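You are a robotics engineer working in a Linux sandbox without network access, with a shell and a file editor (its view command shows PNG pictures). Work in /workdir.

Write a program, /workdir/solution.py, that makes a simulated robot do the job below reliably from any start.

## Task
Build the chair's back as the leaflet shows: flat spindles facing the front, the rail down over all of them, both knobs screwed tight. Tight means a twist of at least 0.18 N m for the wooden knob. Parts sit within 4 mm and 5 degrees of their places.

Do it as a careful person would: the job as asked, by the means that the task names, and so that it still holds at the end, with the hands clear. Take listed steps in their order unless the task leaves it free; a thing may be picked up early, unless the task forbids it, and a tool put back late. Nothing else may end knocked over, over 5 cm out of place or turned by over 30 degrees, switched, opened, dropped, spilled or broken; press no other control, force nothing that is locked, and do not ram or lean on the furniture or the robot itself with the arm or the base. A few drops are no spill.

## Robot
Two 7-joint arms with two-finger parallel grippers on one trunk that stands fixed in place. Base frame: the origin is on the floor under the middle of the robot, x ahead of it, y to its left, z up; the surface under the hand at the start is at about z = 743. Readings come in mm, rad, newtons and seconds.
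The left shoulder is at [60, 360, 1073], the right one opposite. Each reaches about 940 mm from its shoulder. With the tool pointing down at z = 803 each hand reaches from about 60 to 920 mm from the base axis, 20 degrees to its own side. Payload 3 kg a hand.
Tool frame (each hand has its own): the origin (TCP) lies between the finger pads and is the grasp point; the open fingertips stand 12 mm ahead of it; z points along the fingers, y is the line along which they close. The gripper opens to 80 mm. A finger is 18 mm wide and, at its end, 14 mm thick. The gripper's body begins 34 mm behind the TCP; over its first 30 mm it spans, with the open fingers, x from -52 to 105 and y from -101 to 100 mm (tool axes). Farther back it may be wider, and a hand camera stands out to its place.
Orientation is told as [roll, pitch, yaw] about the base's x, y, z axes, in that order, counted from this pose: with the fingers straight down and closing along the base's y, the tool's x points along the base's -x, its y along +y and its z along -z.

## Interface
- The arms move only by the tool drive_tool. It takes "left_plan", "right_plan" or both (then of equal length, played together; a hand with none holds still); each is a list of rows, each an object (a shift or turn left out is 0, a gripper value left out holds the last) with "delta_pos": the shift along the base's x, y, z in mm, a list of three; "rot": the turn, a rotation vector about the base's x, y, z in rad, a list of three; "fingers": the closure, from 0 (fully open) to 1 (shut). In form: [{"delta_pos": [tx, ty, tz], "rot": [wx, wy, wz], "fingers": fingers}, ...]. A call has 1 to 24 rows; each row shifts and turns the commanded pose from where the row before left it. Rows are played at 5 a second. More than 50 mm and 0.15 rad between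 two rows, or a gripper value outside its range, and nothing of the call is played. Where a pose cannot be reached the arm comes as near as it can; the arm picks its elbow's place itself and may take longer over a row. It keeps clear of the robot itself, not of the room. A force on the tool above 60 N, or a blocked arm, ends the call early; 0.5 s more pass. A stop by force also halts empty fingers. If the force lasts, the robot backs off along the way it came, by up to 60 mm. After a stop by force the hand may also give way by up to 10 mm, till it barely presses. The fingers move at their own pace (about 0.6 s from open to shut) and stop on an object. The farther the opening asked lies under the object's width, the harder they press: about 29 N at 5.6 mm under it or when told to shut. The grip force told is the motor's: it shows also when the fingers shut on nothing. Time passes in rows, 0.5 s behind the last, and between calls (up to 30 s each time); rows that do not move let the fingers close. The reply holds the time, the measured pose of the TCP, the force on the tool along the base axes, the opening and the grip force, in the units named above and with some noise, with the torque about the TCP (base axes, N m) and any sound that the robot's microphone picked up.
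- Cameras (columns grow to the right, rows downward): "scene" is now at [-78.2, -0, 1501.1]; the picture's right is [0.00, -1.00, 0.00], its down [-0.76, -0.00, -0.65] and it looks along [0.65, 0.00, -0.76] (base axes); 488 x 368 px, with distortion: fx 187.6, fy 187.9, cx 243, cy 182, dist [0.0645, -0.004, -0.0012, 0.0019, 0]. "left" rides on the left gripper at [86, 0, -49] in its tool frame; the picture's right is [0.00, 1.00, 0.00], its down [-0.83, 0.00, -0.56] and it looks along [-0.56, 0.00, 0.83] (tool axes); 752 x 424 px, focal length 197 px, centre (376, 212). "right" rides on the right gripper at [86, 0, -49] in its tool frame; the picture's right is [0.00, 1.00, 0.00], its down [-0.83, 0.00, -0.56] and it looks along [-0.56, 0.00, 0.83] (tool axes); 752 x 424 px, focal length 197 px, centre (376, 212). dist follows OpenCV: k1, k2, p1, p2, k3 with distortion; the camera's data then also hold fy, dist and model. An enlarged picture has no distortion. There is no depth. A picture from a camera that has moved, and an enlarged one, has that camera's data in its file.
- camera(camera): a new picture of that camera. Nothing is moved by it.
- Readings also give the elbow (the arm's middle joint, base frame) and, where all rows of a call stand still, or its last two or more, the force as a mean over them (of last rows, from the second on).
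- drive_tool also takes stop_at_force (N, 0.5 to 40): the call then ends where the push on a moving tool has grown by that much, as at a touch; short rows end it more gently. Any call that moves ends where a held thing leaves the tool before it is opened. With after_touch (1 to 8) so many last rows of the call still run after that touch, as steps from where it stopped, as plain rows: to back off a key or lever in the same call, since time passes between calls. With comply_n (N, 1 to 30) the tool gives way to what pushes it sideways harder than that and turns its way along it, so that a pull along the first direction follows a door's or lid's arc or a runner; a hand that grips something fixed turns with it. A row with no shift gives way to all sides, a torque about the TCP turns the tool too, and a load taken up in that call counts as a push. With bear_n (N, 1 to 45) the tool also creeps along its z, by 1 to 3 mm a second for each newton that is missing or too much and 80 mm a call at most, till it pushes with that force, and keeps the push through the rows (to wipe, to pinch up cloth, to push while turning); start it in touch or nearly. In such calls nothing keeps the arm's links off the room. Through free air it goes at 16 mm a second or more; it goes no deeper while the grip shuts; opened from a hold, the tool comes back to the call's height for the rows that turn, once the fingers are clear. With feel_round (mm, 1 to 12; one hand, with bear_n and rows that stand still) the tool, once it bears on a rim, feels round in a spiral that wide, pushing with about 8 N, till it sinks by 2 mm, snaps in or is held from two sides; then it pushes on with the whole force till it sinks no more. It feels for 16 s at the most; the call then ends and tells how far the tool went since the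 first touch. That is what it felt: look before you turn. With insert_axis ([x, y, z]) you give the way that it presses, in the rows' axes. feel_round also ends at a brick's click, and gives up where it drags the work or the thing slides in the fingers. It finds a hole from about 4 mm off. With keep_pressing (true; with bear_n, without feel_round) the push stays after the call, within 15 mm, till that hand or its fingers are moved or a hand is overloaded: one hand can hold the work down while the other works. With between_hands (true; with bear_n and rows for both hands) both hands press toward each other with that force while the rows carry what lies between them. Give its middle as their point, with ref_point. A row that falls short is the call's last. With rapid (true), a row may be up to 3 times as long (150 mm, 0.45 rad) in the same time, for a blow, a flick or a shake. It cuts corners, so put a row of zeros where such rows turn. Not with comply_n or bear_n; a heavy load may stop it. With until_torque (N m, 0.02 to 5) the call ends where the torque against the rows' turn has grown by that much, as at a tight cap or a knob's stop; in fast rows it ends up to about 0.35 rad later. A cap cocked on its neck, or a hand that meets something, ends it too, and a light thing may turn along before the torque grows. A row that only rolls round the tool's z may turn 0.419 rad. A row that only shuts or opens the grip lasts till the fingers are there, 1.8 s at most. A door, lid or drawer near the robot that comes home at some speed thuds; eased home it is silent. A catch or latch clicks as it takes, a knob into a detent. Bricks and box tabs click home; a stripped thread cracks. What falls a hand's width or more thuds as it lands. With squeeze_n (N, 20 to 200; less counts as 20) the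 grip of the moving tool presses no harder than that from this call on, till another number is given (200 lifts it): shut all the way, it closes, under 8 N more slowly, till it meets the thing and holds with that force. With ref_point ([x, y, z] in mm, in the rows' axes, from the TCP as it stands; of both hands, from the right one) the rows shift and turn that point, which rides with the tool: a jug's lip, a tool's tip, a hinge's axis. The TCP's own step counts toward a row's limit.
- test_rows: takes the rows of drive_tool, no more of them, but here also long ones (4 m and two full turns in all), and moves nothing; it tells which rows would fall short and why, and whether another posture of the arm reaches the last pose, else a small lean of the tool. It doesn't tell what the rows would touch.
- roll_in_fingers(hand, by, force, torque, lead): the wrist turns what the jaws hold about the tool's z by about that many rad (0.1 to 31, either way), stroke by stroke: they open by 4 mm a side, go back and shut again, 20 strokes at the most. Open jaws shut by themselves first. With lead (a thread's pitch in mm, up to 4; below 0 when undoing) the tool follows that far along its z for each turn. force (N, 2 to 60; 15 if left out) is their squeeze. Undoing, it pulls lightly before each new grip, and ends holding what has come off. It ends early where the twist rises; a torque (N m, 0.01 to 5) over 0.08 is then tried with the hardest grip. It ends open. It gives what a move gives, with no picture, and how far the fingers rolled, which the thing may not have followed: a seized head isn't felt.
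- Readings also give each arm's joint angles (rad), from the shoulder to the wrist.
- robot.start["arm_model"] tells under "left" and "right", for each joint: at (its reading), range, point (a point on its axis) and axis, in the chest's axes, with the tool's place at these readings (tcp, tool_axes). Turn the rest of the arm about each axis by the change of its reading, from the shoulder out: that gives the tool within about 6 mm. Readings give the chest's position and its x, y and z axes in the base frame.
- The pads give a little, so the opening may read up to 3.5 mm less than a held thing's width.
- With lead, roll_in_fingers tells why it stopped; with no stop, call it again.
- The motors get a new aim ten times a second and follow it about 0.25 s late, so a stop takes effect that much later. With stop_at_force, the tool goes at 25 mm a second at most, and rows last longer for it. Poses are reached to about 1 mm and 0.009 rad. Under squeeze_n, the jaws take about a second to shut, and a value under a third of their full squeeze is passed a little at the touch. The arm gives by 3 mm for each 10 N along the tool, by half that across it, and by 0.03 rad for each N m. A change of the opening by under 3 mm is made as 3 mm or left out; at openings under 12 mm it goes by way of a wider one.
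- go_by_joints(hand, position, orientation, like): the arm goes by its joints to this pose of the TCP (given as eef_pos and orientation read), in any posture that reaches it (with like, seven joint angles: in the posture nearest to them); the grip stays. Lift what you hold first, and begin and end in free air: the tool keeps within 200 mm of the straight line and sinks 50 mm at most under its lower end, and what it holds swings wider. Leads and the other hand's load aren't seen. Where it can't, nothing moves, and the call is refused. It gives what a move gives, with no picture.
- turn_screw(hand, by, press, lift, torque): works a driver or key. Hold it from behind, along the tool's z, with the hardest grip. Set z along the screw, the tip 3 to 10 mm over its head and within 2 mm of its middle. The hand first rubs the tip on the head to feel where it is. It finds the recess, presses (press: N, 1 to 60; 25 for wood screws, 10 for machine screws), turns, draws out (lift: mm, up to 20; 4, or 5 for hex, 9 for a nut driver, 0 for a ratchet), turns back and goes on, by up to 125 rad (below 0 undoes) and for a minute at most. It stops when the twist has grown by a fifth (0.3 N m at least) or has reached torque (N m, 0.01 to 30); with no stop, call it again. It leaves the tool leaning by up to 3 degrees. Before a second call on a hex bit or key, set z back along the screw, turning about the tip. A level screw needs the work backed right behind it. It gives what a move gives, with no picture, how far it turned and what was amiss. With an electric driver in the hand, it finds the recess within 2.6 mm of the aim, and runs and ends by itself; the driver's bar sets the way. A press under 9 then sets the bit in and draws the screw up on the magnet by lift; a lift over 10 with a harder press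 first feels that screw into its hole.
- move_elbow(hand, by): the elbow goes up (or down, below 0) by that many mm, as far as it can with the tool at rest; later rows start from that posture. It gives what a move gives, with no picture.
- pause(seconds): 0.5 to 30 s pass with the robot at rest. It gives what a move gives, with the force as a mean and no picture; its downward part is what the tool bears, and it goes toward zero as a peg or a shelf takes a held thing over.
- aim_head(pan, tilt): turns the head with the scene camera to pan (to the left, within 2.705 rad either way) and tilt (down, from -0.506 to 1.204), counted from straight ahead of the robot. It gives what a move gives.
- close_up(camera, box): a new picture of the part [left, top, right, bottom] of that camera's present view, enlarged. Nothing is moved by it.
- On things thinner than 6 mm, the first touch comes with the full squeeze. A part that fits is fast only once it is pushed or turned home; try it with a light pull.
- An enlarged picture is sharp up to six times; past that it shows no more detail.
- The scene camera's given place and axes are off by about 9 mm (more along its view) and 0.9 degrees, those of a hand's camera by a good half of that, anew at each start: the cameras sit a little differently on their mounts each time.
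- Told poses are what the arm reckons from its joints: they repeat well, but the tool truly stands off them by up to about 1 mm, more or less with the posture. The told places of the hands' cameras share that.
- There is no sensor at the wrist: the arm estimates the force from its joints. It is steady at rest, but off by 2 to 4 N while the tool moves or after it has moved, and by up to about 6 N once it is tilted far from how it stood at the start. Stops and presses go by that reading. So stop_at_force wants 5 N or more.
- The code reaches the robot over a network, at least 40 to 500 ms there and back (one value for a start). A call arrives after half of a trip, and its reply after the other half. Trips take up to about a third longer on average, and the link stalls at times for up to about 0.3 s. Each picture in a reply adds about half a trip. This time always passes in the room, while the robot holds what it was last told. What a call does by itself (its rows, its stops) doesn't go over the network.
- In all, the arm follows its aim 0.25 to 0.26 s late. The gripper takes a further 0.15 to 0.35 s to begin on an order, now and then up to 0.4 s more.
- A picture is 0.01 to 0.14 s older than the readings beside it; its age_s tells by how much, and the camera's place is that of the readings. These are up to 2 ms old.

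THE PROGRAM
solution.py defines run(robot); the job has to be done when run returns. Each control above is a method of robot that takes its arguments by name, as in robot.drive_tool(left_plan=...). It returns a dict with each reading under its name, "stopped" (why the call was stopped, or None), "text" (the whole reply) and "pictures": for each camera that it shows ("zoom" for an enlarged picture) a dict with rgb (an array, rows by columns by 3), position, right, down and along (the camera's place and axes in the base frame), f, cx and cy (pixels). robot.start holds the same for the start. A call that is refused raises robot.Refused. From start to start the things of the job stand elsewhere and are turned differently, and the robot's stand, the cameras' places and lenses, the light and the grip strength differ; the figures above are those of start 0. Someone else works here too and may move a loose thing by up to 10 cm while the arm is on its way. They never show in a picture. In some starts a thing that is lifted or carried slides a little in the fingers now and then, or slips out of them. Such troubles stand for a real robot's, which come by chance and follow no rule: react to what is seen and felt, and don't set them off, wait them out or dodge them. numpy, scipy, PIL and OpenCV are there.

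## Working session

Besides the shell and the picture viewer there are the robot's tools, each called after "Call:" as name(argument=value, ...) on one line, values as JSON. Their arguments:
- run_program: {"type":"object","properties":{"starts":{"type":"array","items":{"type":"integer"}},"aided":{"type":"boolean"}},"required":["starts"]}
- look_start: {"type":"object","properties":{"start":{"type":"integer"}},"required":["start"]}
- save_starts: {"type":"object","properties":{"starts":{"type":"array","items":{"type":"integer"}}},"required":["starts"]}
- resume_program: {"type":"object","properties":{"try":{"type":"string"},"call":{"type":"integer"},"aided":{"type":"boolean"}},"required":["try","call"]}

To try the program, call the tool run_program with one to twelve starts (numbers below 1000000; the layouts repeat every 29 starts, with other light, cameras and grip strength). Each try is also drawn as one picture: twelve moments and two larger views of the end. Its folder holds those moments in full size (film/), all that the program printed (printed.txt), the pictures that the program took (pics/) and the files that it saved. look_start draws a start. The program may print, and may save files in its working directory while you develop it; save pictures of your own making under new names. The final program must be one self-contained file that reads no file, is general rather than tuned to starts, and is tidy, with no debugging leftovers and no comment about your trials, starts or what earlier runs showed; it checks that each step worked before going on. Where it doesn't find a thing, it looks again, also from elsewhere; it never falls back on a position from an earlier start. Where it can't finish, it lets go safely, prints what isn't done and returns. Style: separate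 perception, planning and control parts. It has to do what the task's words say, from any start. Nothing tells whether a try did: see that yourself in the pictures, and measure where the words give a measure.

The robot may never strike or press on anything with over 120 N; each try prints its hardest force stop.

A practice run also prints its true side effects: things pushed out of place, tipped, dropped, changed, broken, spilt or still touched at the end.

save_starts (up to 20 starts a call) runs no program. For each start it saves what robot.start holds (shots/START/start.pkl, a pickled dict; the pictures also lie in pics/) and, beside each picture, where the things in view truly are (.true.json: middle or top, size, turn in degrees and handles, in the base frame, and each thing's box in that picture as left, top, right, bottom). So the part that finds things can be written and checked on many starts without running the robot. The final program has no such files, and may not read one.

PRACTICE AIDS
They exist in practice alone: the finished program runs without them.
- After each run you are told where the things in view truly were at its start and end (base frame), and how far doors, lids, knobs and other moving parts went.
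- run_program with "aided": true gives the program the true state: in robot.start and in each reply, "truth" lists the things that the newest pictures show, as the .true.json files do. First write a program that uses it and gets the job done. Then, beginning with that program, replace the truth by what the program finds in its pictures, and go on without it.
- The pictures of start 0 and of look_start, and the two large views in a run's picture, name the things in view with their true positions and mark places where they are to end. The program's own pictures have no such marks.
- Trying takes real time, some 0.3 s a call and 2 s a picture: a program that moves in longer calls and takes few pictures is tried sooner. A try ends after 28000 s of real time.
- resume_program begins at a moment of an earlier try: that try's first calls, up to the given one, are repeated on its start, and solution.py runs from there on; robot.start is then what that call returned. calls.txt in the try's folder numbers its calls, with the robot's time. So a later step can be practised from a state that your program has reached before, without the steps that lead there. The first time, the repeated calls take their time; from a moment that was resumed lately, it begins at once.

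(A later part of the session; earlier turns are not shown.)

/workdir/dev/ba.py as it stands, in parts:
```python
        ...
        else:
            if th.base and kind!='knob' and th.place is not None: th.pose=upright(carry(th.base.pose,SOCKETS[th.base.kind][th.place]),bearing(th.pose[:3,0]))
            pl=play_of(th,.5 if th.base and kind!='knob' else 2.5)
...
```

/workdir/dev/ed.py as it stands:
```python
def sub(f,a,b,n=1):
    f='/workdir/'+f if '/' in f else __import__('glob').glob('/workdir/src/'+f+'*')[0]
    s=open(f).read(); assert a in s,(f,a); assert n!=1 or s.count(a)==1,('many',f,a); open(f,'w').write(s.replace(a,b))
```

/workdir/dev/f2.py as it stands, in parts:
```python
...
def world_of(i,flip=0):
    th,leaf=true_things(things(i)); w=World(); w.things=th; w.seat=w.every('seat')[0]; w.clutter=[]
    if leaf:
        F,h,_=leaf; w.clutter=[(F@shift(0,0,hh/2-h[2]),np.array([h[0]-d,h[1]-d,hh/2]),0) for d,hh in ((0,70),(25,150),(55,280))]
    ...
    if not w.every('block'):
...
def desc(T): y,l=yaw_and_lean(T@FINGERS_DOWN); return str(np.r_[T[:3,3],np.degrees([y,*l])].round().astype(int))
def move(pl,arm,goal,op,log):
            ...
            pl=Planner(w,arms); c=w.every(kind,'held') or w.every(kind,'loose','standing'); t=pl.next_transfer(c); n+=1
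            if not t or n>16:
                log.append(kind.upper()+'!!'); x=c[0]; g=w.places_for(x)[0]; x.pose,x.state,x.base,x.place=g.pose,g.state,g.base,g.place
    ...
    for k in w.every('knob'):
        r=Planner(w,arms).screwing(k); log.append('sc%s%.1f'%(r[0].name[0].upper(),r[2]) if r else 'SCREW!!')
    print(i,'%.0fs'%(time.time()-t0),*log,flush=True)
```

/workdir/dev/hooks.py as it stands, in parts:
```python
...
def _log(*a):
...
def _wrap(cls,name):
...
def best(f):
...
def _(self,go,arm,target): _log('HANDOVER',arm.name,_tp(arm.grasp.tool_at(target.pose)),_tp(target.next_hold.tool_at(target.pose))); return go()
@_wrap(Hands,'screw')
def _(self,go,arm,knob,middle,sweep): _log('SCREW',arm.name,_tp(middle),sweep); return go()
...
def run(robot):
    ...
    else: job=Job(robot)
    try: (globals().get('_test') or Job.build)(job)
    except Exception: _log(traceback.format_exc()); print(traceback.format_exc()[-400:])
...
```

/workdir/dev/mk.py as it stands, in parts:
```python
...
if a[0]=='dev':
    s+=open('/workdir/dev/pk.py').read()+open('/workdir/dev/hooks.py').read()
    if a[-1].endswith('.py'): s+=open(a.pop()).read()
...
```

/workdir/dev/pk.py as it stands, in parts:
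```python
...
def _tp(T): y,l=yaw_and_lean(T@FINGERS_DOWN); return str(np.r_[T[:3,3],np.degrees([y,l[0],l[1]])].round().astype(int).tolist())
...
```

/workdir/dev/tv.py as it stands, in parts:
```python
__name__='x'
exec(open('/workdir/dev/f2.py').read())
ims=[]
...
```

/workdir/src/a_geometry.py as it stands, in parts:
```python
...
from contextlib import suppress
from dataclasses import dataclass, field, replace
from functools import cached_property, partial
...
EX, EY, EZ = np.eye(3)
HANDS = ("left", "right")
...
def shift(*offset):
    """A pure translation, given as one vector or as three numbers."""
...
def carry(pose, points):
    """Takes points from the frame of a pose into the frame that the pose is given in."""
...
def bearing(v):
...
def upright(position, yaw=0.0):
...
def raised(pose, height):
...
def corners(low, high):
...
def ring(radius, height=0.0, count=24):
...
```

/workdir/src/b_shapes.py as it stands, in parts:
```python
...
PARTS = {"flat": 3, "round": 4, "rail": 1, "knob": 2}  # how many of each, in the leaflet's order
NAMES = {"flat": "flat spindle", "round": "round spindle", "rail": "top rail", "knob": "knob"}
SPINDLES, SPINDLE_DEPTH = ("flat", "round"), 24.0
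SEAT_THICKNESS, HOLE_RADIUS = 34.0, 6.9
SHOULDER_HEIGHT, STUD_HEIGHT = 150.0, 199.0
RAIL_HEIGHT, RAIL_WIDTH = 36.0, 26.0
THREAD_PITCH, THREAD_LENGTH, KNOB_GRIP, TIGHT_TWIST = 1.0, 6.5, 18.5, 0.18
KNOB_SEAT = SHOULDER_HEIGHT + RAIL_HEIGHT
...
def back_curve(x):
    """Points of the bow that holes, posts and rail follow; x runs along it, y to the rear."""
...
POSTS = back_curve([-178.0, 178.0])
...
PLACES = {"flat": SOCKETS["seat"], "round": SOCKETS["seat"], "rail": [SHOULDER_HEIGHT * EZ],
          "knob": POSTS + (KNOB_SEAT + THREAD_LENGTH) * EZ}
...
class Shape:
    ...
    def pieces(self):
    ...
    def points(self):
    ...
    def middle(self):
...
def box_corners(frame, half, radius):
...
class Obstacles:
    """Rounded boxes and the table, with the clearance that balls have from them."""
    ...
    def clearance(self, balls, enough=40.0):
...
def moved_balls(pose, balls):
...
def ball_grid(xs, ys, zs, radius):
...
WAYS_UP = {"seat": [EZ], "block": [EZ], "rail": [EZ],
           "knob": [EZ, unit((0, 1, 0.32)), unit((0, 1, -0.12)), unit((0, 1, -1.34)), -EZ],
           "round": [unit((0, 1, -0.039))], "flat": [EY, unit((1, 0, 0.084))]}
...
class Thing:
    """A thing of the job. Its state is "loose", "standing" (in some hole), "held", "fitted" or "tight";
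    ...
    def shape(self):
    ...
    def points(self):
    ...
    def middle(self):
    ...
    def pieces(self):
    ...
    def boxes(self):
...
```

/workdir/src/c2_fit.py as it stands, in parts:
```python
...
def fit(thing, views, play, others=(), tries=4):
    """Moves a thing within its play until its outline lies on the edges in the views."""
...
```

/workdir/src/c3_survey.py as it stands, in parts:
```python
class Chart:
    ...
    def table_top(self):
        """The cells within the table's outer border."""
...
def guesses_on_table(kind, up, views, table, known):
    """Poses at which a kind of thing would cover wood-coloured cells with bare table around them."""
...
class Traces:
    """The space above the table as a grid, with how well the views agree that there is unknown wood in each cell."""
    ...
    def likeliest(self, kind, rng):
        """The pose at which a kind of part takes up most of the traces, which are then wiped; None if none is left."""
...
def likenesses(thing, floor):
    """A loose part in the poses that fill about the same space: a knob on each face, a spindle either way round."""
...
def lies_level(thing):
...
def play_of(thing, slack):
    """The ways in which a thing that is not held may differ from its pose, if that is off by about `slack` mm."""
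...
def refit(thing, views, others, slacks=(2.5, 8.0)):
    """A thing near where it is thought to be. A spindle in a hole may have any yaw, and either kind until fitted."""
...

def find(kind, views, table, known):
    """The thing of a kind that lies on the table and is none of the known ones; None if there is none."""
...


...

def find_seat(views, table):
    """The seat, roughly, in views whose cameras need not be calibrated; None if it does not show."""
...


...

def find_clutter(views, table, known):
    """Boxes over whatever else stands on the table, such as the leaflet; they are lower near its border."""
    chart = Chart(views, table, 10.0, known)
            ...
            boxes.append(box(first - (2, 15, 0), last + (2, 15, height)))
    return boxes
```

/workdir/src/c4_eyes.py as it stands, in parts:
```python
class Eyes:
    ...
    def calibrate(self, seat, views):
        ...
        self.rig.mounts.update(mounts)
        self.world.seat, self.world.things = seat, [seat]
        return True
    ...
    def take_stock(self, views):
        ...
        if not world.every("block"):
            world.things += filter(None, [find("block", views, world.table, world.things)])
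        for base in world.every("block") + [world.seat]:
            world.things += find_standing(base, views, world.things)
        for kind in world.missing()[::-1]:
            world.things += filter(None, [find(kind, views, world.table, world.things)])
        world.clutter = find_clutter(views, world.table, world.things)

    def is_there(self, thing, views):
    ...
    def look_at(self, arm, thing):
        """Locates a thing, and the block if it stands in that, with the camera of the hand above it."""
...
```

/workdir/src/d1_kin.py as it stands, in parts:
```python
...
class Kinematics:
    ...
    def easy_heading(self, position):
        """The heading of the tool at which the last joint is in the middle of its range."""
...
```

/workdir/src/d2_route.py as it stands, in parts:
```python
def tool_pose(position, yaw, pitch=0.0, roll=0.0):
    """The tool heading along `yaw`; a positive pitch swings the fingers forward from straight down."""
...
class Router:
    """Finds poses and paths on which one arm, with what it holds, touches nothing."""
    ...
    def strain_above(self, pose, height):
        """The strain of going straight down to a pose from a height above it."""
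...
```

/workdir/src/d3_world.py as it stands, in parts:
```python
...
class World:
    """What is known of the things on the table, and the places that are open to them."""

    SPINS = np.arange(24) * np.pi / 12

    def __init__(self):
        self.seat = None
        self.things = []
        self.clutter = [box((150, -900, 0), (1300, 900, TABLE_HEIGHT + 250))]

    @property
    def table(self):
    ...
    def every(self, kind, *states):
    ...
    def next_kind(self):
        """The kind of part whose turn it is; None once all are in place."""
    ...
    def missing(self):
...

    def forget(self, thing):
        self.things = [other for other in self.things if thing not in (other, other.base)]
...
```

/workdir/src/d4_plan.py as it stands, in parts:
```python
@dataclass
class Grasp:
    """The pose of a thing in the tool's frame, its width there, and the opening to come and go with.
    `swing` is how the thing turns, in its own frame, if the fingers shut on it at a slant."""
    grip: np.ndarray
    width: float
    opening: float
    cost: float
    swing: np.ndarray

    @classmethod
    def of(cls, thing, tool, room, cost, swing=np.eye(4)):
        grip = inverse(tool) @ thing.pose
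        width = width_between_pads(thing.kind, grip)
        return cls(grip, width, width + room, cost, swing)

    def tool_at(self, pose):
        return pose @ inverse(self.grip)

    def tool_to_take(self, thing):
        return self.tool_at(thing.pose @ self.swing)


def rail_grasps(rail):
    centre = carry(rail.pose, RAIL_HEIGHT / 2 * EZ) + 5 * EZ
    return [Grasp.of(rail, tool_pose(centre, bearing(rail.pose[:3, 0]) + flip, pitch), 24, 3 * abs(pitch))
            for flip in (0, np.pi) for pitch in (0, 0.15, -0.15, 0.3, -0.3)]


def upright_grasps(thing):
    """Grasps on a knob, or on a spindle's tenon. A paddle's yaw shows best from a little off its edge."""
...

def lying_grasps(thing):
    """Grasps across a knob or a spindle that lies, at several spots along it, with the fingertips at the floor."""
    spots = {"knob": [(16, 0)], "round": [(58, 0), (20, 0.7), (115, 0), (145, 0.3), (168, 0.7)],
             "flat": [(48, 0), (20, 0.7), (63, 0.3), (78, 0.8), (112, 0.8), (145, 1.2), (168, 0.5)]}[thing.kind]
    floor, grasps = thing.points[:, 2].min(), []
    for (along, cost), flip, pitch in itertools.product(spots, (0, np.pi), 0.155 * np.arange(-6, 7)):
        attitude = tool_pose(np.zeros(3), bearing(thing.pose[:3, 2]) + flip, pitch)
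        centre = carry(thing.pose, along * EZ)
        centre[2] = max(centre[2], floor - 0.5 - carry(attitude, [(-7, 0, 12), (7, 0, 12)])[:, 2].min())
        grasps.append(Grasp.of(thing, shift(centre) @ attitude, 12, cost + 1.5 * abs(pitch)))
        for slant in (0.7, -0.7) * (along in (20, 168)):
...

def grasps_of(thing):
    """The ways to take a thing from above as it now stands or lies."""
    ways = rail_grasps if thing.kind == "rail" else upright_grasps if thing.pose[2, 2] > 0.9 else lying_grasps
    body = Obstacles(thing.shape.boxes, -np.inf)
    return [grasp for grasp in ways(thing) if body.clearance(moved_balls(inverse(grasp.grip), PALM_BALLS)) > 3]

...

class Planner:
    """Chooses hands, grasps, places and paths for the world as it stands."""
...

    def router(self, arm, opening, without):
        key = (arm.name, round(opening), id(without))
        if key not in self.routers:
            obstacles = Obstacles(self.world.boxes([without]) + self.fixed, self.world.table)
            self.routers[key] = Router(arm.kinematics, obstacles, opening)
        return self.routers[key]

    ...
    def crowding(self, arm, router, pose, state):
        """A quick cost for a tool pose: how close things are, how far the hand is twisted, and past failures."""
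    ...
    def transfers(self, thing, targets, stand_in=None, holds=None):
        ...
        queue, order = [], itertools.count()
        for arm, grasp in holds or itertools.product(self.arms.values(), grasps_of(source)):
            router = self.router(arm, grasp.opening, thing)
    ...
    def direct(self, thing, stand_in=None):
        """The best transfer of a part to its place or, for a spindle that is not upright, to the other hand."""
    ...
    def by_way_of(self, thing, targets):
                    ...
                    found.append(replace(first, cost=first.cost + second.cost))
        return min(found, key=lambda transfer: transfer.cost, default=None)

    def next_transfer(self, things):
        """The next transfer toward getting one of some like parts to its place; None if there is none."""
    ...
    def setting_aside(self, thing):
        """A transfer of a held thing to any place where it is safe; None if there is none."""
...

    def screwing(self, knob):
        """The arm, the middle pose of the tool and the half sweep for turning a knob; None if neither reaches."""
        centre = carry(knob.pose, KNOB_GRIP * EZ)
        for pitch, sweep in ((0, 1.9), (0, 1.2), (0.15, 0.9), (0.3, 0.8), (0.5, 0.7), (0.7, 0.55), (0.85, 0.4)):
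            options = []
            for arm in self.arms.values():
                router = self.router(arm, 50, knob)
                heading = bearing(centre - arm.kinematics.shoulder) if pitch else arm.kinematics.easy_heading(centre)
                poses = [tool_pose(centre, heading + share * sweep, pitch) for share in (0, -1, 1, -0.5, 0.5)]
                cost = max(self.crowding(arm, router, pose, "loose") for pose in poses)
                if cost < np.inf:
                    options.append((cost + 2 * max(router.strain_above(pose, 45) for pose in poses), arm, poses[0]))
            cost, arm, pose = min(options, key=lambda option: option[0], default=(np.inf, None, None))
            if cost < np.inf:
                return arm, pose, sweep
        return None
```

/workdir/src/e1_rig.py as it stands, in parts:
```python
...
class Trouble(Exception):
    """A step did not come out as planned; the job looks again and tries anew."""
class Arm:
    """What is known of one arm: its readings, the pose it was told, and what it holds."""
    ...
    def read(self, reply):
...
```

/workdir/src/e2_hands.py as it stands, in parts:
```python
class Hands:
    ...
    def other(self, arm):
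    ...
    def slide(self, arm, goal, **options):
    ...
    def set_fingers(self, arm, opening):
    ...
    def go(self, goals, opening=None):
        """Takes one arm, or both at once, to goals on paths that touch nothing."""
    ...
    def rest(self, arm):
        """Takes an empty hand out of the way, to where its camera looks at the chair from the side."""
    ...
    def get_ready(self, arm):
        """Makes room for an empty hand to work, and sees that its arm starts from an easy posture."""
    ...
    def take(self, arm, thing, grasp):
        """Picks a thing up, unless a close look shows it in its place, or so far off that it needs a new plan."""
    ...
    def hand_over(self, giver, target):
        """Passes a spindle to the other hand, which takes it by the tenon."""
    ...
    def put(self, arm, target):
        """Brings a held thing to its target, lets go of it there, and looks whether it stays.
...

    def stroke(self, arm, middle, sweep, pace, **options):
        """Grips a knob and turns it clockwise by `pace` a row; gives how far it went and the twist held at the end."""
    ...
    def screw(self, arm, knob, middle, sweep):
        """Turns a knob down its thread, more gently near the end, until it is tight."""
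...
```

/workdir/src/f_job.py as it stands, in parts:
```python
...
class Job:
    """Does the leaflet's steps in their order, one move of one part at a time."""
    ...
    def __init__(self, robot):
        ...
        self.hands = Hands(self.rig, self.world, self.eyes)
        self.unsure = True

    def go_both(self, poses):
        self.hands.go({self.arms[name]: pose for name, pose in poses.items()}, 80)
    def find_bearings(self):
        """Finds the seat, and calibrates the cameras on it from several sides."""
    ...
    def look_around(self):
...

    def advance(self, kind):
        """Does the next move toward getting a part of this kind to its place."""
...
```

View /workdir/view/a.png

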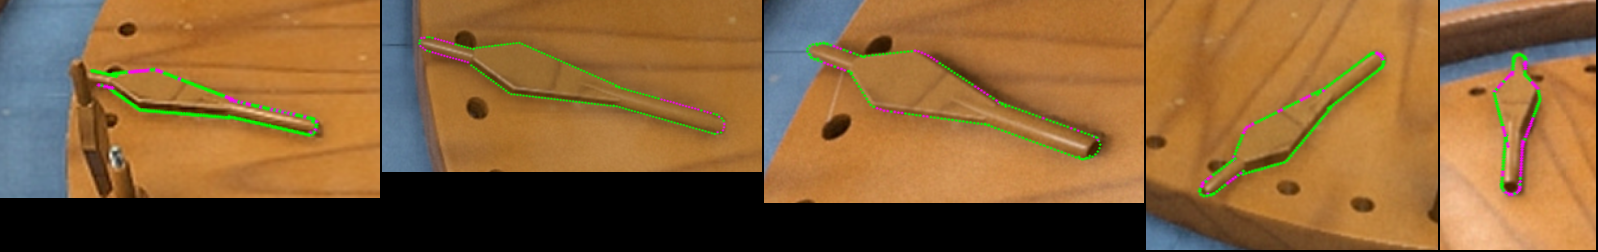

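```bash
cd /workdir && python3 - <<'E'
exec(open('dev/ed.py').read())
s=open('src/c3_survey.py').read(); i=s.index('def find(kind'); j=s.index('def find_seat')
s=s[:i]+'''def find_on_table(kind, views, table, known):
    """Fits for a thing of a kind that rests on the table and is none of the known ones."""
    fits = []
    for up in WAYS_UP[kind]:
        guesses = [Thing(kind, pose) for pose in guesses_on_table(kind, up, views, table, known)]
        fits += [fit(guess, views, play_of(guess, 5.0), known, 3) for guess in guesses]
        if fits and best(fits).match > 0.85 and kind != "flat":
            break
    return fits


def find_stray(kind, views, seat, known, clutter):
    """Fits for a part that has fallen, however it lies or leans."""
    traces, rng = Traces(views, seat, known, clutter), np.random.default_rng(0)
    floors = seat.pose[2, 3] + np.array([-SEAT_THICKNESS, 0, KNOB_SEAT])
    ground = Obstacles([part for thing in known for part in thing.boxes()], floors[0])

    def like(rough, slack):
        for guess in likenesses(rough, floors[np.argmin(np.abs(floors + 14 - rough.middle[2]))]):
            found = fit(guess, views, play_of(guess, slack), known, 3)
            if found.count > 100 and abs(ground.clearance(moved_balls(found.thing.pose, guess.shape.balls))) < 5:
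                yield replace(found, match=found.match - 0.03 * (not lies_level(guess)))

    fits = []
    for _ in range(3):
        pose = traces.likeliest(kind, rng)
        if pose is None or fits and best(fits).match > 0.68:
            break
        for rough in surest(list(like(Thing(kind, pose), 7.0)), 0.45):
            fits += like(rough, 3.0)
    return fits


def surest(fits, least):
    """A list with the thing of the best fit; empty if that matches less than `least`."""
    return [best(fits).thing] if fits and best(fits).match > least else []


'''+s[j:]
s=s.replace('''def find_clutter(''','''def find_on_posts(kind, seat, views, known):
    """Fits for the rail, or a knob, on the posts."""
    taken = [thing.place for thing in known if thing.kind == kind and thing.base is seat]
    guesses = [Thing(kind, seat.pose @ shift(origin), "fitted" if kind == "knob" else "standing", seat, place)
               for place, origin in enumerate(PLACES[kind]) if kind not in SPINDLES and place not in taken]
    return [refit(guess, views, known, [1.0]) for guess in guesses]


def find_clutter(''')
open('src/c3_survey.py','w').write(s)
sub('c4','''            world.things += filter(None, [find("block", views, world.table, world.things)])
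''','''            world.things += surest(find_on_table("block", views, world.table, world.things), 0.55)
''')
sub('c4','''            world.things += filter(None, [find(kind, views, world.table, world.things)])
        world.clutter = find_clutter(views, world.table, world.things)
''','''            world.things += surest(find_on_table(kind, views, world.table, world.things), 0.75)
        world.table_top, world.clutter = find_clutter(views, world.table, world.things)
        for kind in world.missing()[::-1]:
            fits = find_on_posts(kind, world.seat, views, world.things)
            fits += find_on_table(kind, views, world.table, world.things)
            fits += find_stray(kind, views, world.seat, world.things, world.clutter)
            world.things += surest(fits, 0.58)
''')
sub('c3','''    """Boxes over whatever else stands on the table, such as the leaflet; they are lower near its border."""''','''    """Points all over the table's top, and boxes over whatever else stands on it, such as the leaflet."""''')
sub('c3','''    return boxes''','''    return chart.points[chart.table_top()], boxes''')
sub('d3','''        self.things = []
''','''        self.things = []
        self.table_top = np.zeros((0, 3))
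''')
# grasps
sub('d4','''    centre = carry(rail.pose, RAIL_HEIGHT / 2 * EZ) + 5 * EZ
    return [Grasp.of(rail, tool_pose(centre, bearing(rail.pose[:3, 0]) + flip, pitch), 24, 3 * abs(pitch))
            for flip in (0, np.pi) for pitch in (0, 0.15, -0.15, 0.3, -0.3)]
''','''    """Grasps across the rail, at or near its middle."""
    grasps = []
    for along, flip, pitch in itertools.product((0, 35, -35), (0, np.pi), (0, 0.15, -0.15, 0.3, -0.3, 0.45, -0.45)):
        centre = back_curve(along) + (RAIL_HEIGHT / 2 + 5) * EZ
        tool = tool_pose(centre, bearing(back_curve(along + 1) - back_curve(along - 1)) + flip, pitch)
        grasps.append(Grasp.of(rail, rail.pose @ tool, 24, 3 * abs(pitch) + abs(along) / 8))
    return grasps
''')
sub('d4','''def lying_grasps(thing):''','''def lying_grasps(thing, ground):''')
sub('d4','with the fingertips at the floor','with the fingertips on the ground')
sub('d4','''    floor, grasps = thing.points[:, 2].min(), []
''','''    tips, grasps = ball_grid([-7, 7], [-8, 8], [12], 0), []
''')
sub('d4','''        centre[2] = max(centre[2], floor - 0.5 - carry(attitude, [(-7, 0, 12), (7, 0, 12)])[:, 2].min())
''','''        centre[2] += max(0.0, -0.5 - ground.clearance(moved_balls(shift(centre) @ attitude, tips)))
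''')
sub('d4','''def grasps_of(thing):
    """The ways to take a thing from above as it now stands or lies."""
    ways = rail_grasps if thing.kind == "rail" else upright_grasps if thing.pose[2, 2] > 0.9 else lying_grasps
    body = Obstacles(thing.shape.boxes, -np.inf)
    return [grasp for grasp in ways(thing) if''','''def grasps_of(thing, ground=None):
    """The ways to take a thing from above as it now stands or lies."""
    if thing.kind == "rail":
        grasps = rail_grasps(thing)
    else:
        grasps = upright_grasps(thing) if thing.pose[2, 2] > 0.9 else lying_grasps(thing, ground)
    body = Obstacles(thing.shape.boxes, -np.inf)
    return [grasp for grasp in grasps if''')
sub('d4','''        for arm, grasp in holds or itertools.product(self.arms.values(), grasps_of(source)):''','''        for arm, grasp in holds or itertools.product(self.arms.values(), grasps_of(source, self.obstacles(thing))):''')
sub('d4','''    def router(self, arm, opening, without):
        key = (arm.name, round(opening), id(without))
        if key not in self.routers:
            obstacles = Obstacles(self.world.boxes([without]) + self.fixed, self.world.table)
            self.routers[key] = Router(arm.kinematics, obstacles, opening)
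''','''    def obstacles(self, without):
        return Obstacles(self.world.boxes([without]) + self.fixed, self.world.table)

    def router(self, arm, opening, without):
        key = (arm.name, round(opening), id(without))
        if key not in self.routers:
            self.routers[key] = Router(arm.kinematics, self.obstacles(without), opening)
''')
s=open('src/d4_plan.py').read(); i=s.index('    def screwing(')
s=s[:i]+'''    def screwing(self, knob):
        """The best way to turn a knob: the more upright the hand, the wider it may sweep. None if neither reaches."""
        centre = carry(knob.pose, KNOB_GRIP * EZ)
        for pitch, sweep in ((0, 1.9), (0, 1.2), (0.15, 0.9), (0.3, 0.8), (0.5, 0.7), (0.7, 0.55), (0.85, 0.4)):
            options = []
            for arm in self.arms.values():
                router = self.router(arm, 50, knob)
                heading = bearing(centre - arm.kinematics.shoulder) if pitch else arm.kinematics.easy_heading(centre)
                poses = [tool_pose(centre, heading + share * sweep, pitch) for share in (0, -1, 1, -0.5, 0.5)]
                cost = 3 * pitch + max(self.crowding(arm, router, pose, "loose") for pose in poses)
                if cost < np.inf:
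                    cost += 2 * max(router.strain_above(pose, 45) for pose in poses)
                options.append(Screwing(arm, poses[0], sweep, cost))
            if cheapest(options):
                return cheapest(options)
        return None

    def screwing_cost(self):
        """How hard it will be to turn both knobs with the seat where it is."""
        knobs = [Thing("knob", self.world.seat.pose @ shift(origin)) for origin in PLACES["knob"]]
        return sum(cost_of(self.screwing(knob)) for knob in knobs)

    def dragging(self, place, offset):
        """The best way to drag the seat by the tenon of one post; None if neither hand can."""
        centre = carry(self.world.seat.pose, POSTS[place] + POST_GRIP * EZ)
        options = []
        for arm, pitch, spin in itertools.product(self.arms.values(), (0, 0.3, 0.6), World.SPINS[::2]):
            router, pose = self.router(arm, 40, None), tool_pose(centre, spin, pitch)
            cost = pitch + self.crowding(arm, router, pose, "standing")
            if cost < cost_of(cheapest(options)):
                cost += 2 * max(router.strain_above(end, 50) for end in (pose, shift(offset) @ pose))
                options.append(Dragging(arm, place, pose, offset, cost))
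        return cheapest(options)

    def making_room(self, things):
        """A short drag of the seat that lets one of some parts be fitted and the knobs be turned; None if none does."""
        options = []
        for place, offset in itertools.product(range(len(POSTS)), ring(World.SEAT_LEEWAY - 1, 0, 8)):
            world = self.world.after_dragging(place, offset)
            drag = world and self.dragging(place, offset)
            if drag:
                planner = Planner(world, self.arms)
                cost = drag.cost + planner.screwing_cost()
                if cost < cost_of(cheapest(options)):
                    cost += min(cost_of(planner.direct(world.things[self.world.things.index(one)])) for one in things)
                    options.append(replace(drag, cost=cost))
        return cheapest(options)
'''
s=s.replace('''class Planner:''','''@dataclass
class Screwing:
    """A plan to turn a knob in strokes from `sweep` on one side of the tool's middle pose to as far on the other."""
    arm: object
    middle: np.ndarray
    sweep: float
    cost: float


@dataclass
class Dragging:
    """A plan to take the seat by a post, with the tool at `pose`, and to move that post by `offset`."""
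    arm: object
    place: int
    pose: np.ndarray
    offset: np.ndarray
    cost: float


def cost_of(plan):
    return plan.cost if plan else np.inf


def cheapest(plans):
    return min((plan for plan in plans if cost_of(plan) < np.inf), key=cost_of, default=None)


class Planner:''')
s=s.replace("        return min(found, key=lambda transfer: transfer.cost, default=None)","        return cheapest(found)")
open('src/d4_plan.py','w').write(s)
sub('b_','SHOULDER_HEIGHT, STUD_HEIGHT = 150.0, 199.0','SHOULDER_HEIGHT, POST_GRIP, STUD_HEIGHT = 150.0, 174.0, 199.0')
sub('d3','''    SPINS = np.arange(24) * np.pi / 12
''','''    SPINS = np.arange(24) * np.pi / 12
    SEAT_LEEWAY = 44.0
''')
sub('d3','''        self.seat = None
''','''        self.seat, self.seat_home = None, None
''')
sub('d3','''    def forget(self''','''    def after_dragging(self, place, offset):
        """The world as it would be with the seat dragged by one post, and swung by the friction under it.

        None if the seat would touch something, near the table's edge or end too far from where it stood at first."""
        world = deepcopy(self)
        seat, post = world.seat, carry(self.seat.pose, POSTS[place])
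        lever = (post - seat.middle) * (1, 1, 0)
        yaw = np.cross(lever, offset)[2] / (lever @ lever + 150 ** 2)
        world.move(seat, upright(post + offset, yaw) @ shift(-post) @ seat.pose)
        slab, top = (cv2.convexHull(points[:, :2].astype(np.float32)) for points in (seat.pieces()[0], self.table_top))
        loose = [thing for thing in world.things if seat not in (thing, thing.base) and thing.middle[2] < post[2]]
        for part in self.clutter + [part for thing in loose for part in thing.boxes()]:
            if cv2.intersectConvexConvex(slab, cv2.convexHull(box_corners(*part)[:, :2].astype(np.float32)))[0] > 0:
                return None
        borne = cv2.intersectConvexConvex(slab, top)[0] > 0.9 * cv2.contourArea(slab)
        return world if borne and np.linalg.norm(seat.middle - self.seat_home) < self.SEAT_LEEWAY else None

    def forget(self''')
sub('a_','from dataclasses','from copy import deepcopy\nfrom dataclasses')
sub('c4','self.world.seat, self.world.things = seat, [seat]','self.world.seat, self.world.seat_home, self.world.things = seat, seat.middle, [seat]')
sub('e2','''    def stroke(self''','''    def drag(self, arm, place, pose, offset):
        """Takes the seat by the tenon of a post and slides it over the table."""
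        seat = self.world.seat
        local = inverse(seat.pose) @ pose
        self.get_ready(arm)
        self.go({arm: raised(pose, 50)}, 40)
        if not self.eyes.look_at(arm, seat):
            raise Trouble("the seat is not where it was")
        pose = seat.pose @ local
        self.slide(arm, raised(pose, 45))
        if not self.slide(arm, pose, stop_at_force=10):
            self.set_fingers(arm, 0)
            self.slide(arm, shift(offset) @ pose, stop_at_force=25)
            self.set_fingers(arm, 40)
        self.slide(arm, raised(arm.aim, 70))

    def set_down(self, arm):
        """Lowers a held thing straight down until it bears, and lets go of it."""
        start = arm.aim
        self.slide(arm, raised(start, self.world.table - arm.held.points[:, 2].min()), stop_at_force=8)
        self.world.forget(arm.held)
        arm.held = None
        self.set_fingers(arm, arm.grasp.opening)
        self.slide(arm, start)

    def stroke(self''')
s=open('src/f_job.py').read(); i=s.index('    def advance(')
s=s[:i]+'''    def make_room(self, planner, things):
        """Drags the seat a little if that brings things into reach; tells whether it did."""
        if self.drags_left == 0 or self.world.every("rail", "fitted"):
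            return False
        self.drags_left -= 1
        drag = planner.making_room(things)
        if drag:
            self.unsure = True
            self.hands.drag(drag.arm, drag.place, drag.pose, drag.offset)
        return bool(drag)

    def advance(self, kind):
        """Does the next move toward getting a part of this kind to its place."""
        held = [arm.held for arm in self.arms.values() if arm.held]
        things = held or self.world.every(kind, "loose", "standing")
        if not things:
            raise Trouble(f"a {NAMES[kind]} does not show")
        planner = Planner(self.world, self.arms)
        transfer = planner.next_transfer(things) or held and planner.setting_aside(held[0])
        if not held and cost_of(transfer) + planner.screwing_cost() == np.inf and self.make_room(planner, things):
            return
        if not transfer:
            raise Trouble(f"there is no way to move the {NAMES[things[0].kind]}")
        arm, grasp, target = transfer.arm, transfer.grasp, transfer.target
        pose = grasp.tool_at(target.pose) if held else grasp.tool_to_take(transfer.thing)
        try:
            if not held:
                self.hands.take(arm, transfer.thing, grasp)
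            elif target.next_hold:
                self.hands.hand_over(arm, target)
            else:
                self.hands.put(arm, target)
        except Trouble:
            arm.missed.append(pose)
            raise

    def doubt_flats(self):
        """Has the flat spindles looked at once more, since they cannot be turned once the rail is on."""
        for flat in self.world.every("flat", "fitted"):
            flat.state = "standing"
        self.flats_checked = True

    def tighten(self, knob):
        plan = Planner(self.world, self.arms).screwing(knob)
        if not plan:
            raise Trouble("neither hand can turn the knob")
        self.hands.screw(plan.arm, knob, plan.middle, plan.sweep)
        self.unsure = True

    def step(self):
        """Does what is next; tells whether anything was left to do."""
        if self.world.seat is None:
            self.find_bearings()
        elif self.unsure:
            self.look_around()
        elif self.world.next_kind() == "rail" and not self.flats_checked:
            self.doubt_flats()
        elif self.world.every("knob", "fitted"):
            self.tighten(self.world.every("knob", "fitted")[0])
        elif self.world.next_kind():
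            self.advance(self.world.next_kind())
        else:
            return False
        return True

    def build(self):
        troubles = []
        for _ in range(self.MOST_STEPS):
            try:
                if not self.step():
                    return
            except Trouble as trouble:
                print(f"Looking again: {trouble}.")
                self.unsure = True
                self.flats_checked = bool(self.world.every("rail", "held", "standing", "fitted"))
                troubles.append(str(trouble))
                if len(troubles) > self.MOST_TROUBLES or troubles[-5:] == troubles[-1:] * 5:
                    return

    def wind_up(self):
        """Puts down what the hands still hold, takes them clear, and says what is not done."""
        for arm in sorted(self.arms.values(), key=lambda arm: not arm.held):
            with suppress(Trouble):
                aside = arm.held and Planner(self.world, self.arms).setting_aside(arm.held)
                if aside:
                    self.hands.put(arm, aside.target)
            with suppress(Trouble):
                if arm.held:
                    self.hands.set_down(arm)
            with suppress(Trouble):
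                self.hands.rest(arm)
        left = {kind: count - len(self.world.every(kind, "tight" if kind == "knob" else "fitted"))
                for kind, count in PARTS.items()}
        undone = [f"{count} x {NAMES[kind]}" for kind, count in left.items() if count > 0]
        print(f"Not done: {', '.join(undone)}." if undone else "The chair's back is built.")


def run(robot):
    job = Job(robot)
    try:
        job.build()
    finally:
        job.wind_up()
'''
s=s.replace("        self.unsure = True\n\n    def go_both","        self.unsure, self.flats_checked, self.drags_left = True, False, 3\n\n    def go_both")
open('src/f_job.py','w').write(s)
sub('dev/f2.py',"w.clutter=[]\n","w.clutter=[]; w.seat_home=w.seat.middle; w.table_top=corners((230,-700,0),(1150,800,0))\n")
sub('dev/f2.py',"            if not t or n>16:","""            if c[0].state!='held' and cost_of(t)+pl.screwing_cost()==np.inf and kind in SPINDLES and n<5:
                t1=time.time(); d=pl.making_room(c)
                if d:
                    w.move(w.seat,w.after_dragging(d.place,d.offset).seat.pose); log.append('DRAG%d%s%s:%.1f(%ds)'%(d.place,d.offset[:2].round(),desc(d.pose),d.cost,time.time()-t1)); continue
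            if not t or n>16:""")
sub('dev/f2.py',"(r[0].name[0].upper(),r[2])","(r.arm.name[0].upper(),r.sweep)")
sub('dev/hooks.py',"    try: (globals().get('_test') or Job.build)(job)","    try: (globals().get('_test') or Job.build)(job); job.wind_up()")
sub('dev/hooks.py',"@_wrap(Hands,'screw')","""@_wrap(Hands,'drag')
def _(self,go,arm,place,pose,offset): _log('DRAG',arm.name,place,_tp(pose),offset.round()); return go()
@_wrap(Hands,'screw')""")
E
bash dev/par.sh dev/f2.py 0
```

```text
0 12s raL>0:0.4 knL>1:0.4 knLp3>0:1.1 scL1.9 scL1.9
1 14s raL>l:3.7 raRp2>0:0.7 knL>0:0.3 knL>l:3.3 knR>1:0.5 scR1.9 scL1.9
2 26s fl1_48Rp2>h:1.5 roRp3>0:1.7 roRp5>2:2.2 roLp3>4:2.6 raL>0:0.4 knL>1:0.4 knR>0:1.5 scL1.9 scL1.9
3 22s fl1_48R>h:0.9 roL>6:1.5 raL>0:0.4 knL>1:0.3 knLp3>0:1.1 scL1.9 scL1.9
4 20s fl3_48Rp3>h:2.2 roL>0:1.5 raL>0:0.7 knL>0:0.3 knLp3>1:2.6 scR1.9 scL1.9
5 16s fl1_48R>h:0.9 raL>0:0.4 knL>0:0.4 knLp5>1:2.3 scR1.9 scR0.8
6 20s fl1_48Rp3>h:1.5 raL>0:1.0 knL>1:0.6 knLp3>0:1.4 scL1.9 scR1.9
7 17s fl5_47Rp5>h:4.0 roRp3>2:2.0 roLp3>0:2.7 raL>0:1.0 knL>0:0.4 knLp5>1:2.8 scR1.9 scL1.9
8 14s fl1_47R>h:1.7 roR>0:1.5 raL>0:0.6 knL>0:0.3 knRp3>1:2.5 scR1.9 scL1.9
9 40s fl5_78Lp6>h:10.9 NOROUTE NOROUTE raL>0:0.6 knL>1:0.7 knL>0:0.7 scL1.9 scL1.9
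10 13s fl1_77Rp3>h:2.5 raL>0:1.2 knL>1:0.7 knLp3>0:2.3 scR1.9 scR0.9
11 15s fl1_48Rp2>h:1.4 raR>0:1.2 knL>0:0.3 knR>1:1.5 scR1.9 scL1.9
12 19s fl1_19Rp3>h:3.1 raL>0:0.9 knL>1:0.4 knLp3>0:2.1 scR1.9 scL1.9
13 20s fl1_47Rp3>h:2.6 raL>0:0.6 knL>0:0.3 knRp3>1:2.6 scR1.9 scL1.9
14 14s fl1_47Rp2>h:0.9 roRp3>0:1.6 raL>0:0.7 knL>0:0.3 knR>1:1.6 scR1.9 scL1.9
15 8s raRp2>0:3.6 knL>0:0.3 knRp5>1:4.0 scR1.9 scL1.9
16 11s roRp3>6:1.6 raL>0:0.5 knL>0:0.5 knLp5>1:2.1 scR1.9 scL0.7
17 13s fl1_63Rp3>h:1.9 raL>0:1.0 knL>0:0.3 knR>1:2.4 scR1.9 scL1.9
18 15s fl1_47R>h:0.7 roRp3>0:1.7 raL>0:1.0 knL>0:0.3 knR>1:1.6 scR1.9 scL1.9
19 24s roRp6>0:2.0 raL>l:3.8 raR>0:0.8 knL>1:1.0 knL>l:6.7 knRp5>0:3.8 SCREW!! scR1.9
20 12s roRp5>4:2.1 raL>0:0.4 knL>1:0.5 knLp3>0:1.1 scL1.9 scR1.9
21 10s raL>0:1.5 knL>1:0.9 knLp5>0:3.0 scR1.9 scR1.9
22 20s fl1_62Rp3>h:3.4 roRp3>6:1.9 raL>0:0.4 knL>0:0.6 knLp3>1:1.9 scL1.9 scL1.9
23 18s fl1_48Rp3>h:2.3 raL>0:2.3 knL>1:0.3 knLp3>0:2.4 scL1.9 scR1.9
24 27s fl1_48Rp3>h:3.3 roRp5>2:2.0 roLp6>s3:9.0 s3 raR>0:1.4 knR>1:1.5 knRp5>0:4.7 scR1.9 scR1.9
25 10s raL>0:1.4 knL>1:1.1 knLp3>0:1.7 scR1.9 scR1.9
26 17s fl1_48Rp3>h:1.7 roRp6>0:2.0 raLp2>0:2.5 knL>1:1.1 knRp3>0:3.8 scR1.9 scR1.9
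27 13s raR>0:1.6 knL>1:1.4 knL>l:3.2 knR>0:0.4 scR1.9 scR1.9
28 15s fl3_78Rp2>h:1.7 flRp3>1:1.8 raL>0:0.5 knL>0:0.3 knLp5>1:2.5 scR1.9 scL1.9
```

```bash
cd /workdir && cat > dev/f3.py <<'E'
__name__='x'
exec(open('/workdir/dev/f2.py').read())
for i in map(int,sys.argv[1:]):
    w=world_of(i,0); arms={h:Arm(h,start(i)) for h in HANDS}; pl=Planner(w,arms); print(i,carry(w.seat.pose,POSTS))
    th=w.every('flat','loose') or w.every('flat')
    for place, offset in itertools.product(range(2), ring(43, 0, 8)):
        w2=w.after_dragging(place,offset)
        if not w2: continue
        d=pl.dragging(place,offset); p2=Planner(w2,arms); t=p2.direct(w2.things[w.things.index(th[0])])
        print(place,offset.round(),round(cost_of(d),1),round(p2.screwing_cost(),1),round(cost_of(t),1),t and (t.arm.name,desc(t.grasp.tool_to_take(th[0]))))
E
python3 dev/f3.py 19 & python3 dev/f3.py 9 > /tmp/9.txt; wait; cat /tmp/9.txt
```

```text
19 [[ 924.   -143.65  782.  ]
 [ 568.87 -118.82  782.  ]]
0 [43.  0.  0.] inf inf 0.4 ('right', '[ 558 -279  935   43    0    0    0]')
0 [-30.  30.   0.] 2.0 3.0 0.4 ('right', '[ 558 -279  935   43    0    0    0]')
0 [-43.   0.   0.] 2.0 3.1 0.4 ('right', '[ 558 -279  935   43    0    0    0]')
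0 [-30. -30.   0.] 2.0 3.3 0.4 ('right', '[ 558 -279  935   28    0    0    0]')
0 [ -0. -43.   0.] 2.0 3.5 0.4 ('right', '[ 558 -279  935   28    0    0    0]')
0 [ 30. -30.   0.] inf 4.4 0.4 ('right', '[ 558 -279  935   43    0    0    0]')
1 [43.  0.  0.] 0.2 inf 0.4 ('right', '[ 558 -279  935   43    0    0    0]')
1 [30. 30.  0.] 0.2 inf 0.5 ('right', '[ 558 -279  935   43    0    0    0]')
1 [ 0. 43.  0.] 0.2 3.7 0.4 ('right', '[ 558 -279  935   28    0    0    0]')
1 [-30.  30.   0.] 0.2 3.2 0.4 ('right', '[ 558 -279  935   28    0    0    0]')
1 [-43.   0.   0.] 0.2 2.7 0.4 ('right', '[ 558 -279  935   43    0    0    0]')
1 [-30. -30.   0.] 0.2 3.5 0.4 ('right', '[ 558 -279  935   43    0    0    0]')
1 [ -0. -43.   0.] 0.2 4.0 0.4 ('right', '[ 558 -279  935   43    0    0    0]')
1 [ 30. -30.   0.] 0.2 inf 0.4 ('right', '[ 558 -279  935   43    0    0    0]')
9 [[706.87  70.62 768.  ]
 [350.92  64.41 768.  ]]
0 [30. 30.  0.] 0.2 0.4 inf None
0 [ 0. 43.  0.] 0.2 0.4 inf None
0 [-30.  30.   0.] 0.2 0.4 8.1 ('left', '[806  64 747 134   0  36   0]')
0 [-43.   0.   0.] 0.2 0.4 6.7 ('left', '[806  64 747 134   0  36   0]')
0 [-30. -30.   0.] 0.2 0.4 7.0 ('left', '[786  85 747 174   0  18   0]')
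0 [ -0. -43.   0.] 0.2 0.4 5.4 ('left', '[786  85 746 174   0   9   0]')
0 [ 30. -30.   0.] 0.2 0.4 inf None
1 [30. 30.  0.] 0.2 0.4 inf None
1 [ 0. 43.  0.] 0.2 0.4 10.4 ('left', '[827  43 747 134   0  36   0]')
1 [-30.  30.   0.] 0.2 0.4 7.3 ('left', '[816  54 747 134   0  36   0]')
1 [-43.   0.   0.] 0.2 0.4 5.6 ('left', '[816  54 747 134   0  36   0]')
1 [-30. -30.   0.] 0.2 0.4 9.0 ('left', '[827  43 747 134   0  36   0]')
1 [ -0. -43.   0.] 0.2 0.4 10.0 ('left', '[827  43 747 134   0  36   0]')
1 [ 30. -30.   0.] 0.2 0.4 inf None
```

```bash
cd /workdir && python3 - <<'E'
exec(open('dev/ed.py').read())
sub('d4','''        knobs = [Thing("knob", self.world.seat.pose @ shift(origin)) for origin in PLACES["knob"]]
        return sum(cost_of(self.screwing(knob)) for knob in knobs)
''','''        world = copy(self.world)
        rail, *knobs = (Thing(kind, world.seat.pose @ shift(origin)) for kind in ("rail", "knob")
                        for origin in PLACES[kind])
        world.things = [world.seat, rail]
        return sum(cost_of(Planner(world, self.arms).screwing(knob)) for knob in knobs)
''')
sub('a_','from copy import deepcopy','from copy import copy, deepcopy')
sub('d4','''    def making_room(self, things):
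        """A short drag of the seat that lets one of some parts be fitted and the knobs be turned; None if none does."""
        options = []
''','''    def making_room(self, things, transfer):
        """A short drag of the seat, if the transfer planned for one of some parts, or the turning of the knobs,
        is out of reach or nearly so without it; otherwise, or if no drag helps, None."""
        chosen, least = None, cost_of(transfer) + self.screwing_cost() - 2
        if least < 8:
            return None
''')
sub('d4','''                if cost < cost_of(cheapest(options)):
                    cost += min(cost_of(planner.direct(world.things[self.world.things.index(one)])) for one in things)
                    options.append(replace(drag, cost=cost))
        return cheapest(options)
''','''                if cost < least:
                    cost += min(cost_of(planner.direct(world.things[self.world.things.index(one)])) for one in things)
                if cost < least:
                    chosen, least = drag, cost
        return chosen
''')
s=open('src/f_job.py').read(); i=s.index('    def make_room('); j=s.index('    def advance(')
open('src/f_job.py','w').write(s[:i]+s[j:])
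sub('f_','''        if not held and cost_of(transfer) + planner.screwing_cost() == np.inf and self.make_room(planner, things):
            return
''','''        drag = not held and kind != "knob" and planner.making_room(things, transfer)
        if drag:
            self.unsure = True
            self.hands.drag(drag.arm, drag.place, drag.pose, drag.offset)
            return
''')
sub('f_','self.unsure, self.flats_checked, self.drags_left = True, False, 3','self.unsure, self.flats_checked = True, False')
sub('e2','def drag(self, arm, place, pose, offset)','def drag(self, arm, pose, offset)')
sub('f_','drag.arm, drag.place, drag.pose','drag.arm, drag.pose')
sub('dev/hooks.py',"arm,place,pose,offset): _log('DRAG',arm.name,place,","arm,pose,offset): _log('DRAG',arm.name,")
sub('dev/f2.py',"cost_of(t)+pl.screwing_cost()==np.inf and kind in SPINDLES and n<5","kind!='knob'")
sub('dev/f2.py',"making_room(c)","making_room(c,t)")
E
V=1 python3 dev/f2.py 0 19 24 & V=1 python3 dev/f2.py 0 9; wait; python3 dev/mk.py dev
```

```text
19 28s DRAG1[-43.   0.][ 569 -119  956   90    0    0    0]:0.2(4s) raLp5>0:3.6 knL>1:1.0 knL>l:4.9 knRp5>0:2.0 scR0.7 scR1.9
9 54s DRAG0[ -0. -43.][707  71 942 -90   0   0   0]:0.2(16s) fl6_20Lp2>h:5.4 
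 meet [ 480  100 1094   90    0   49    0][ 0.4  -0.18  0.04  2.43  1.17  0.85  1.21][ 480  -62 1159  150  -43  -25    0][ 0.36 -0.37 -0.03  2.32  0.94  1.08 -2.71]
 raL>0:0.6 knL>1:0.7 knL>0:0.7 scL1.9 scL1.9
24 28s fl1_48Rp3>h:3.3 
 meet [ 471  -90 1114   82    6  -44    0][ 0.32 -0.23  0.16  2.43  1.05  0.84 -1.65][ 489   55 1142 -119   22  -39    0][ 0.78 -0.34 -0.39  2.31  0.74  0.96 -2.07]
 roRp5>2:2.0 roLp6>s3:9.0 s3 raR>0:1.4 knR>1:1.5 knRp5>0:4.7 scR1.9 scR1.9
2365 lines
```

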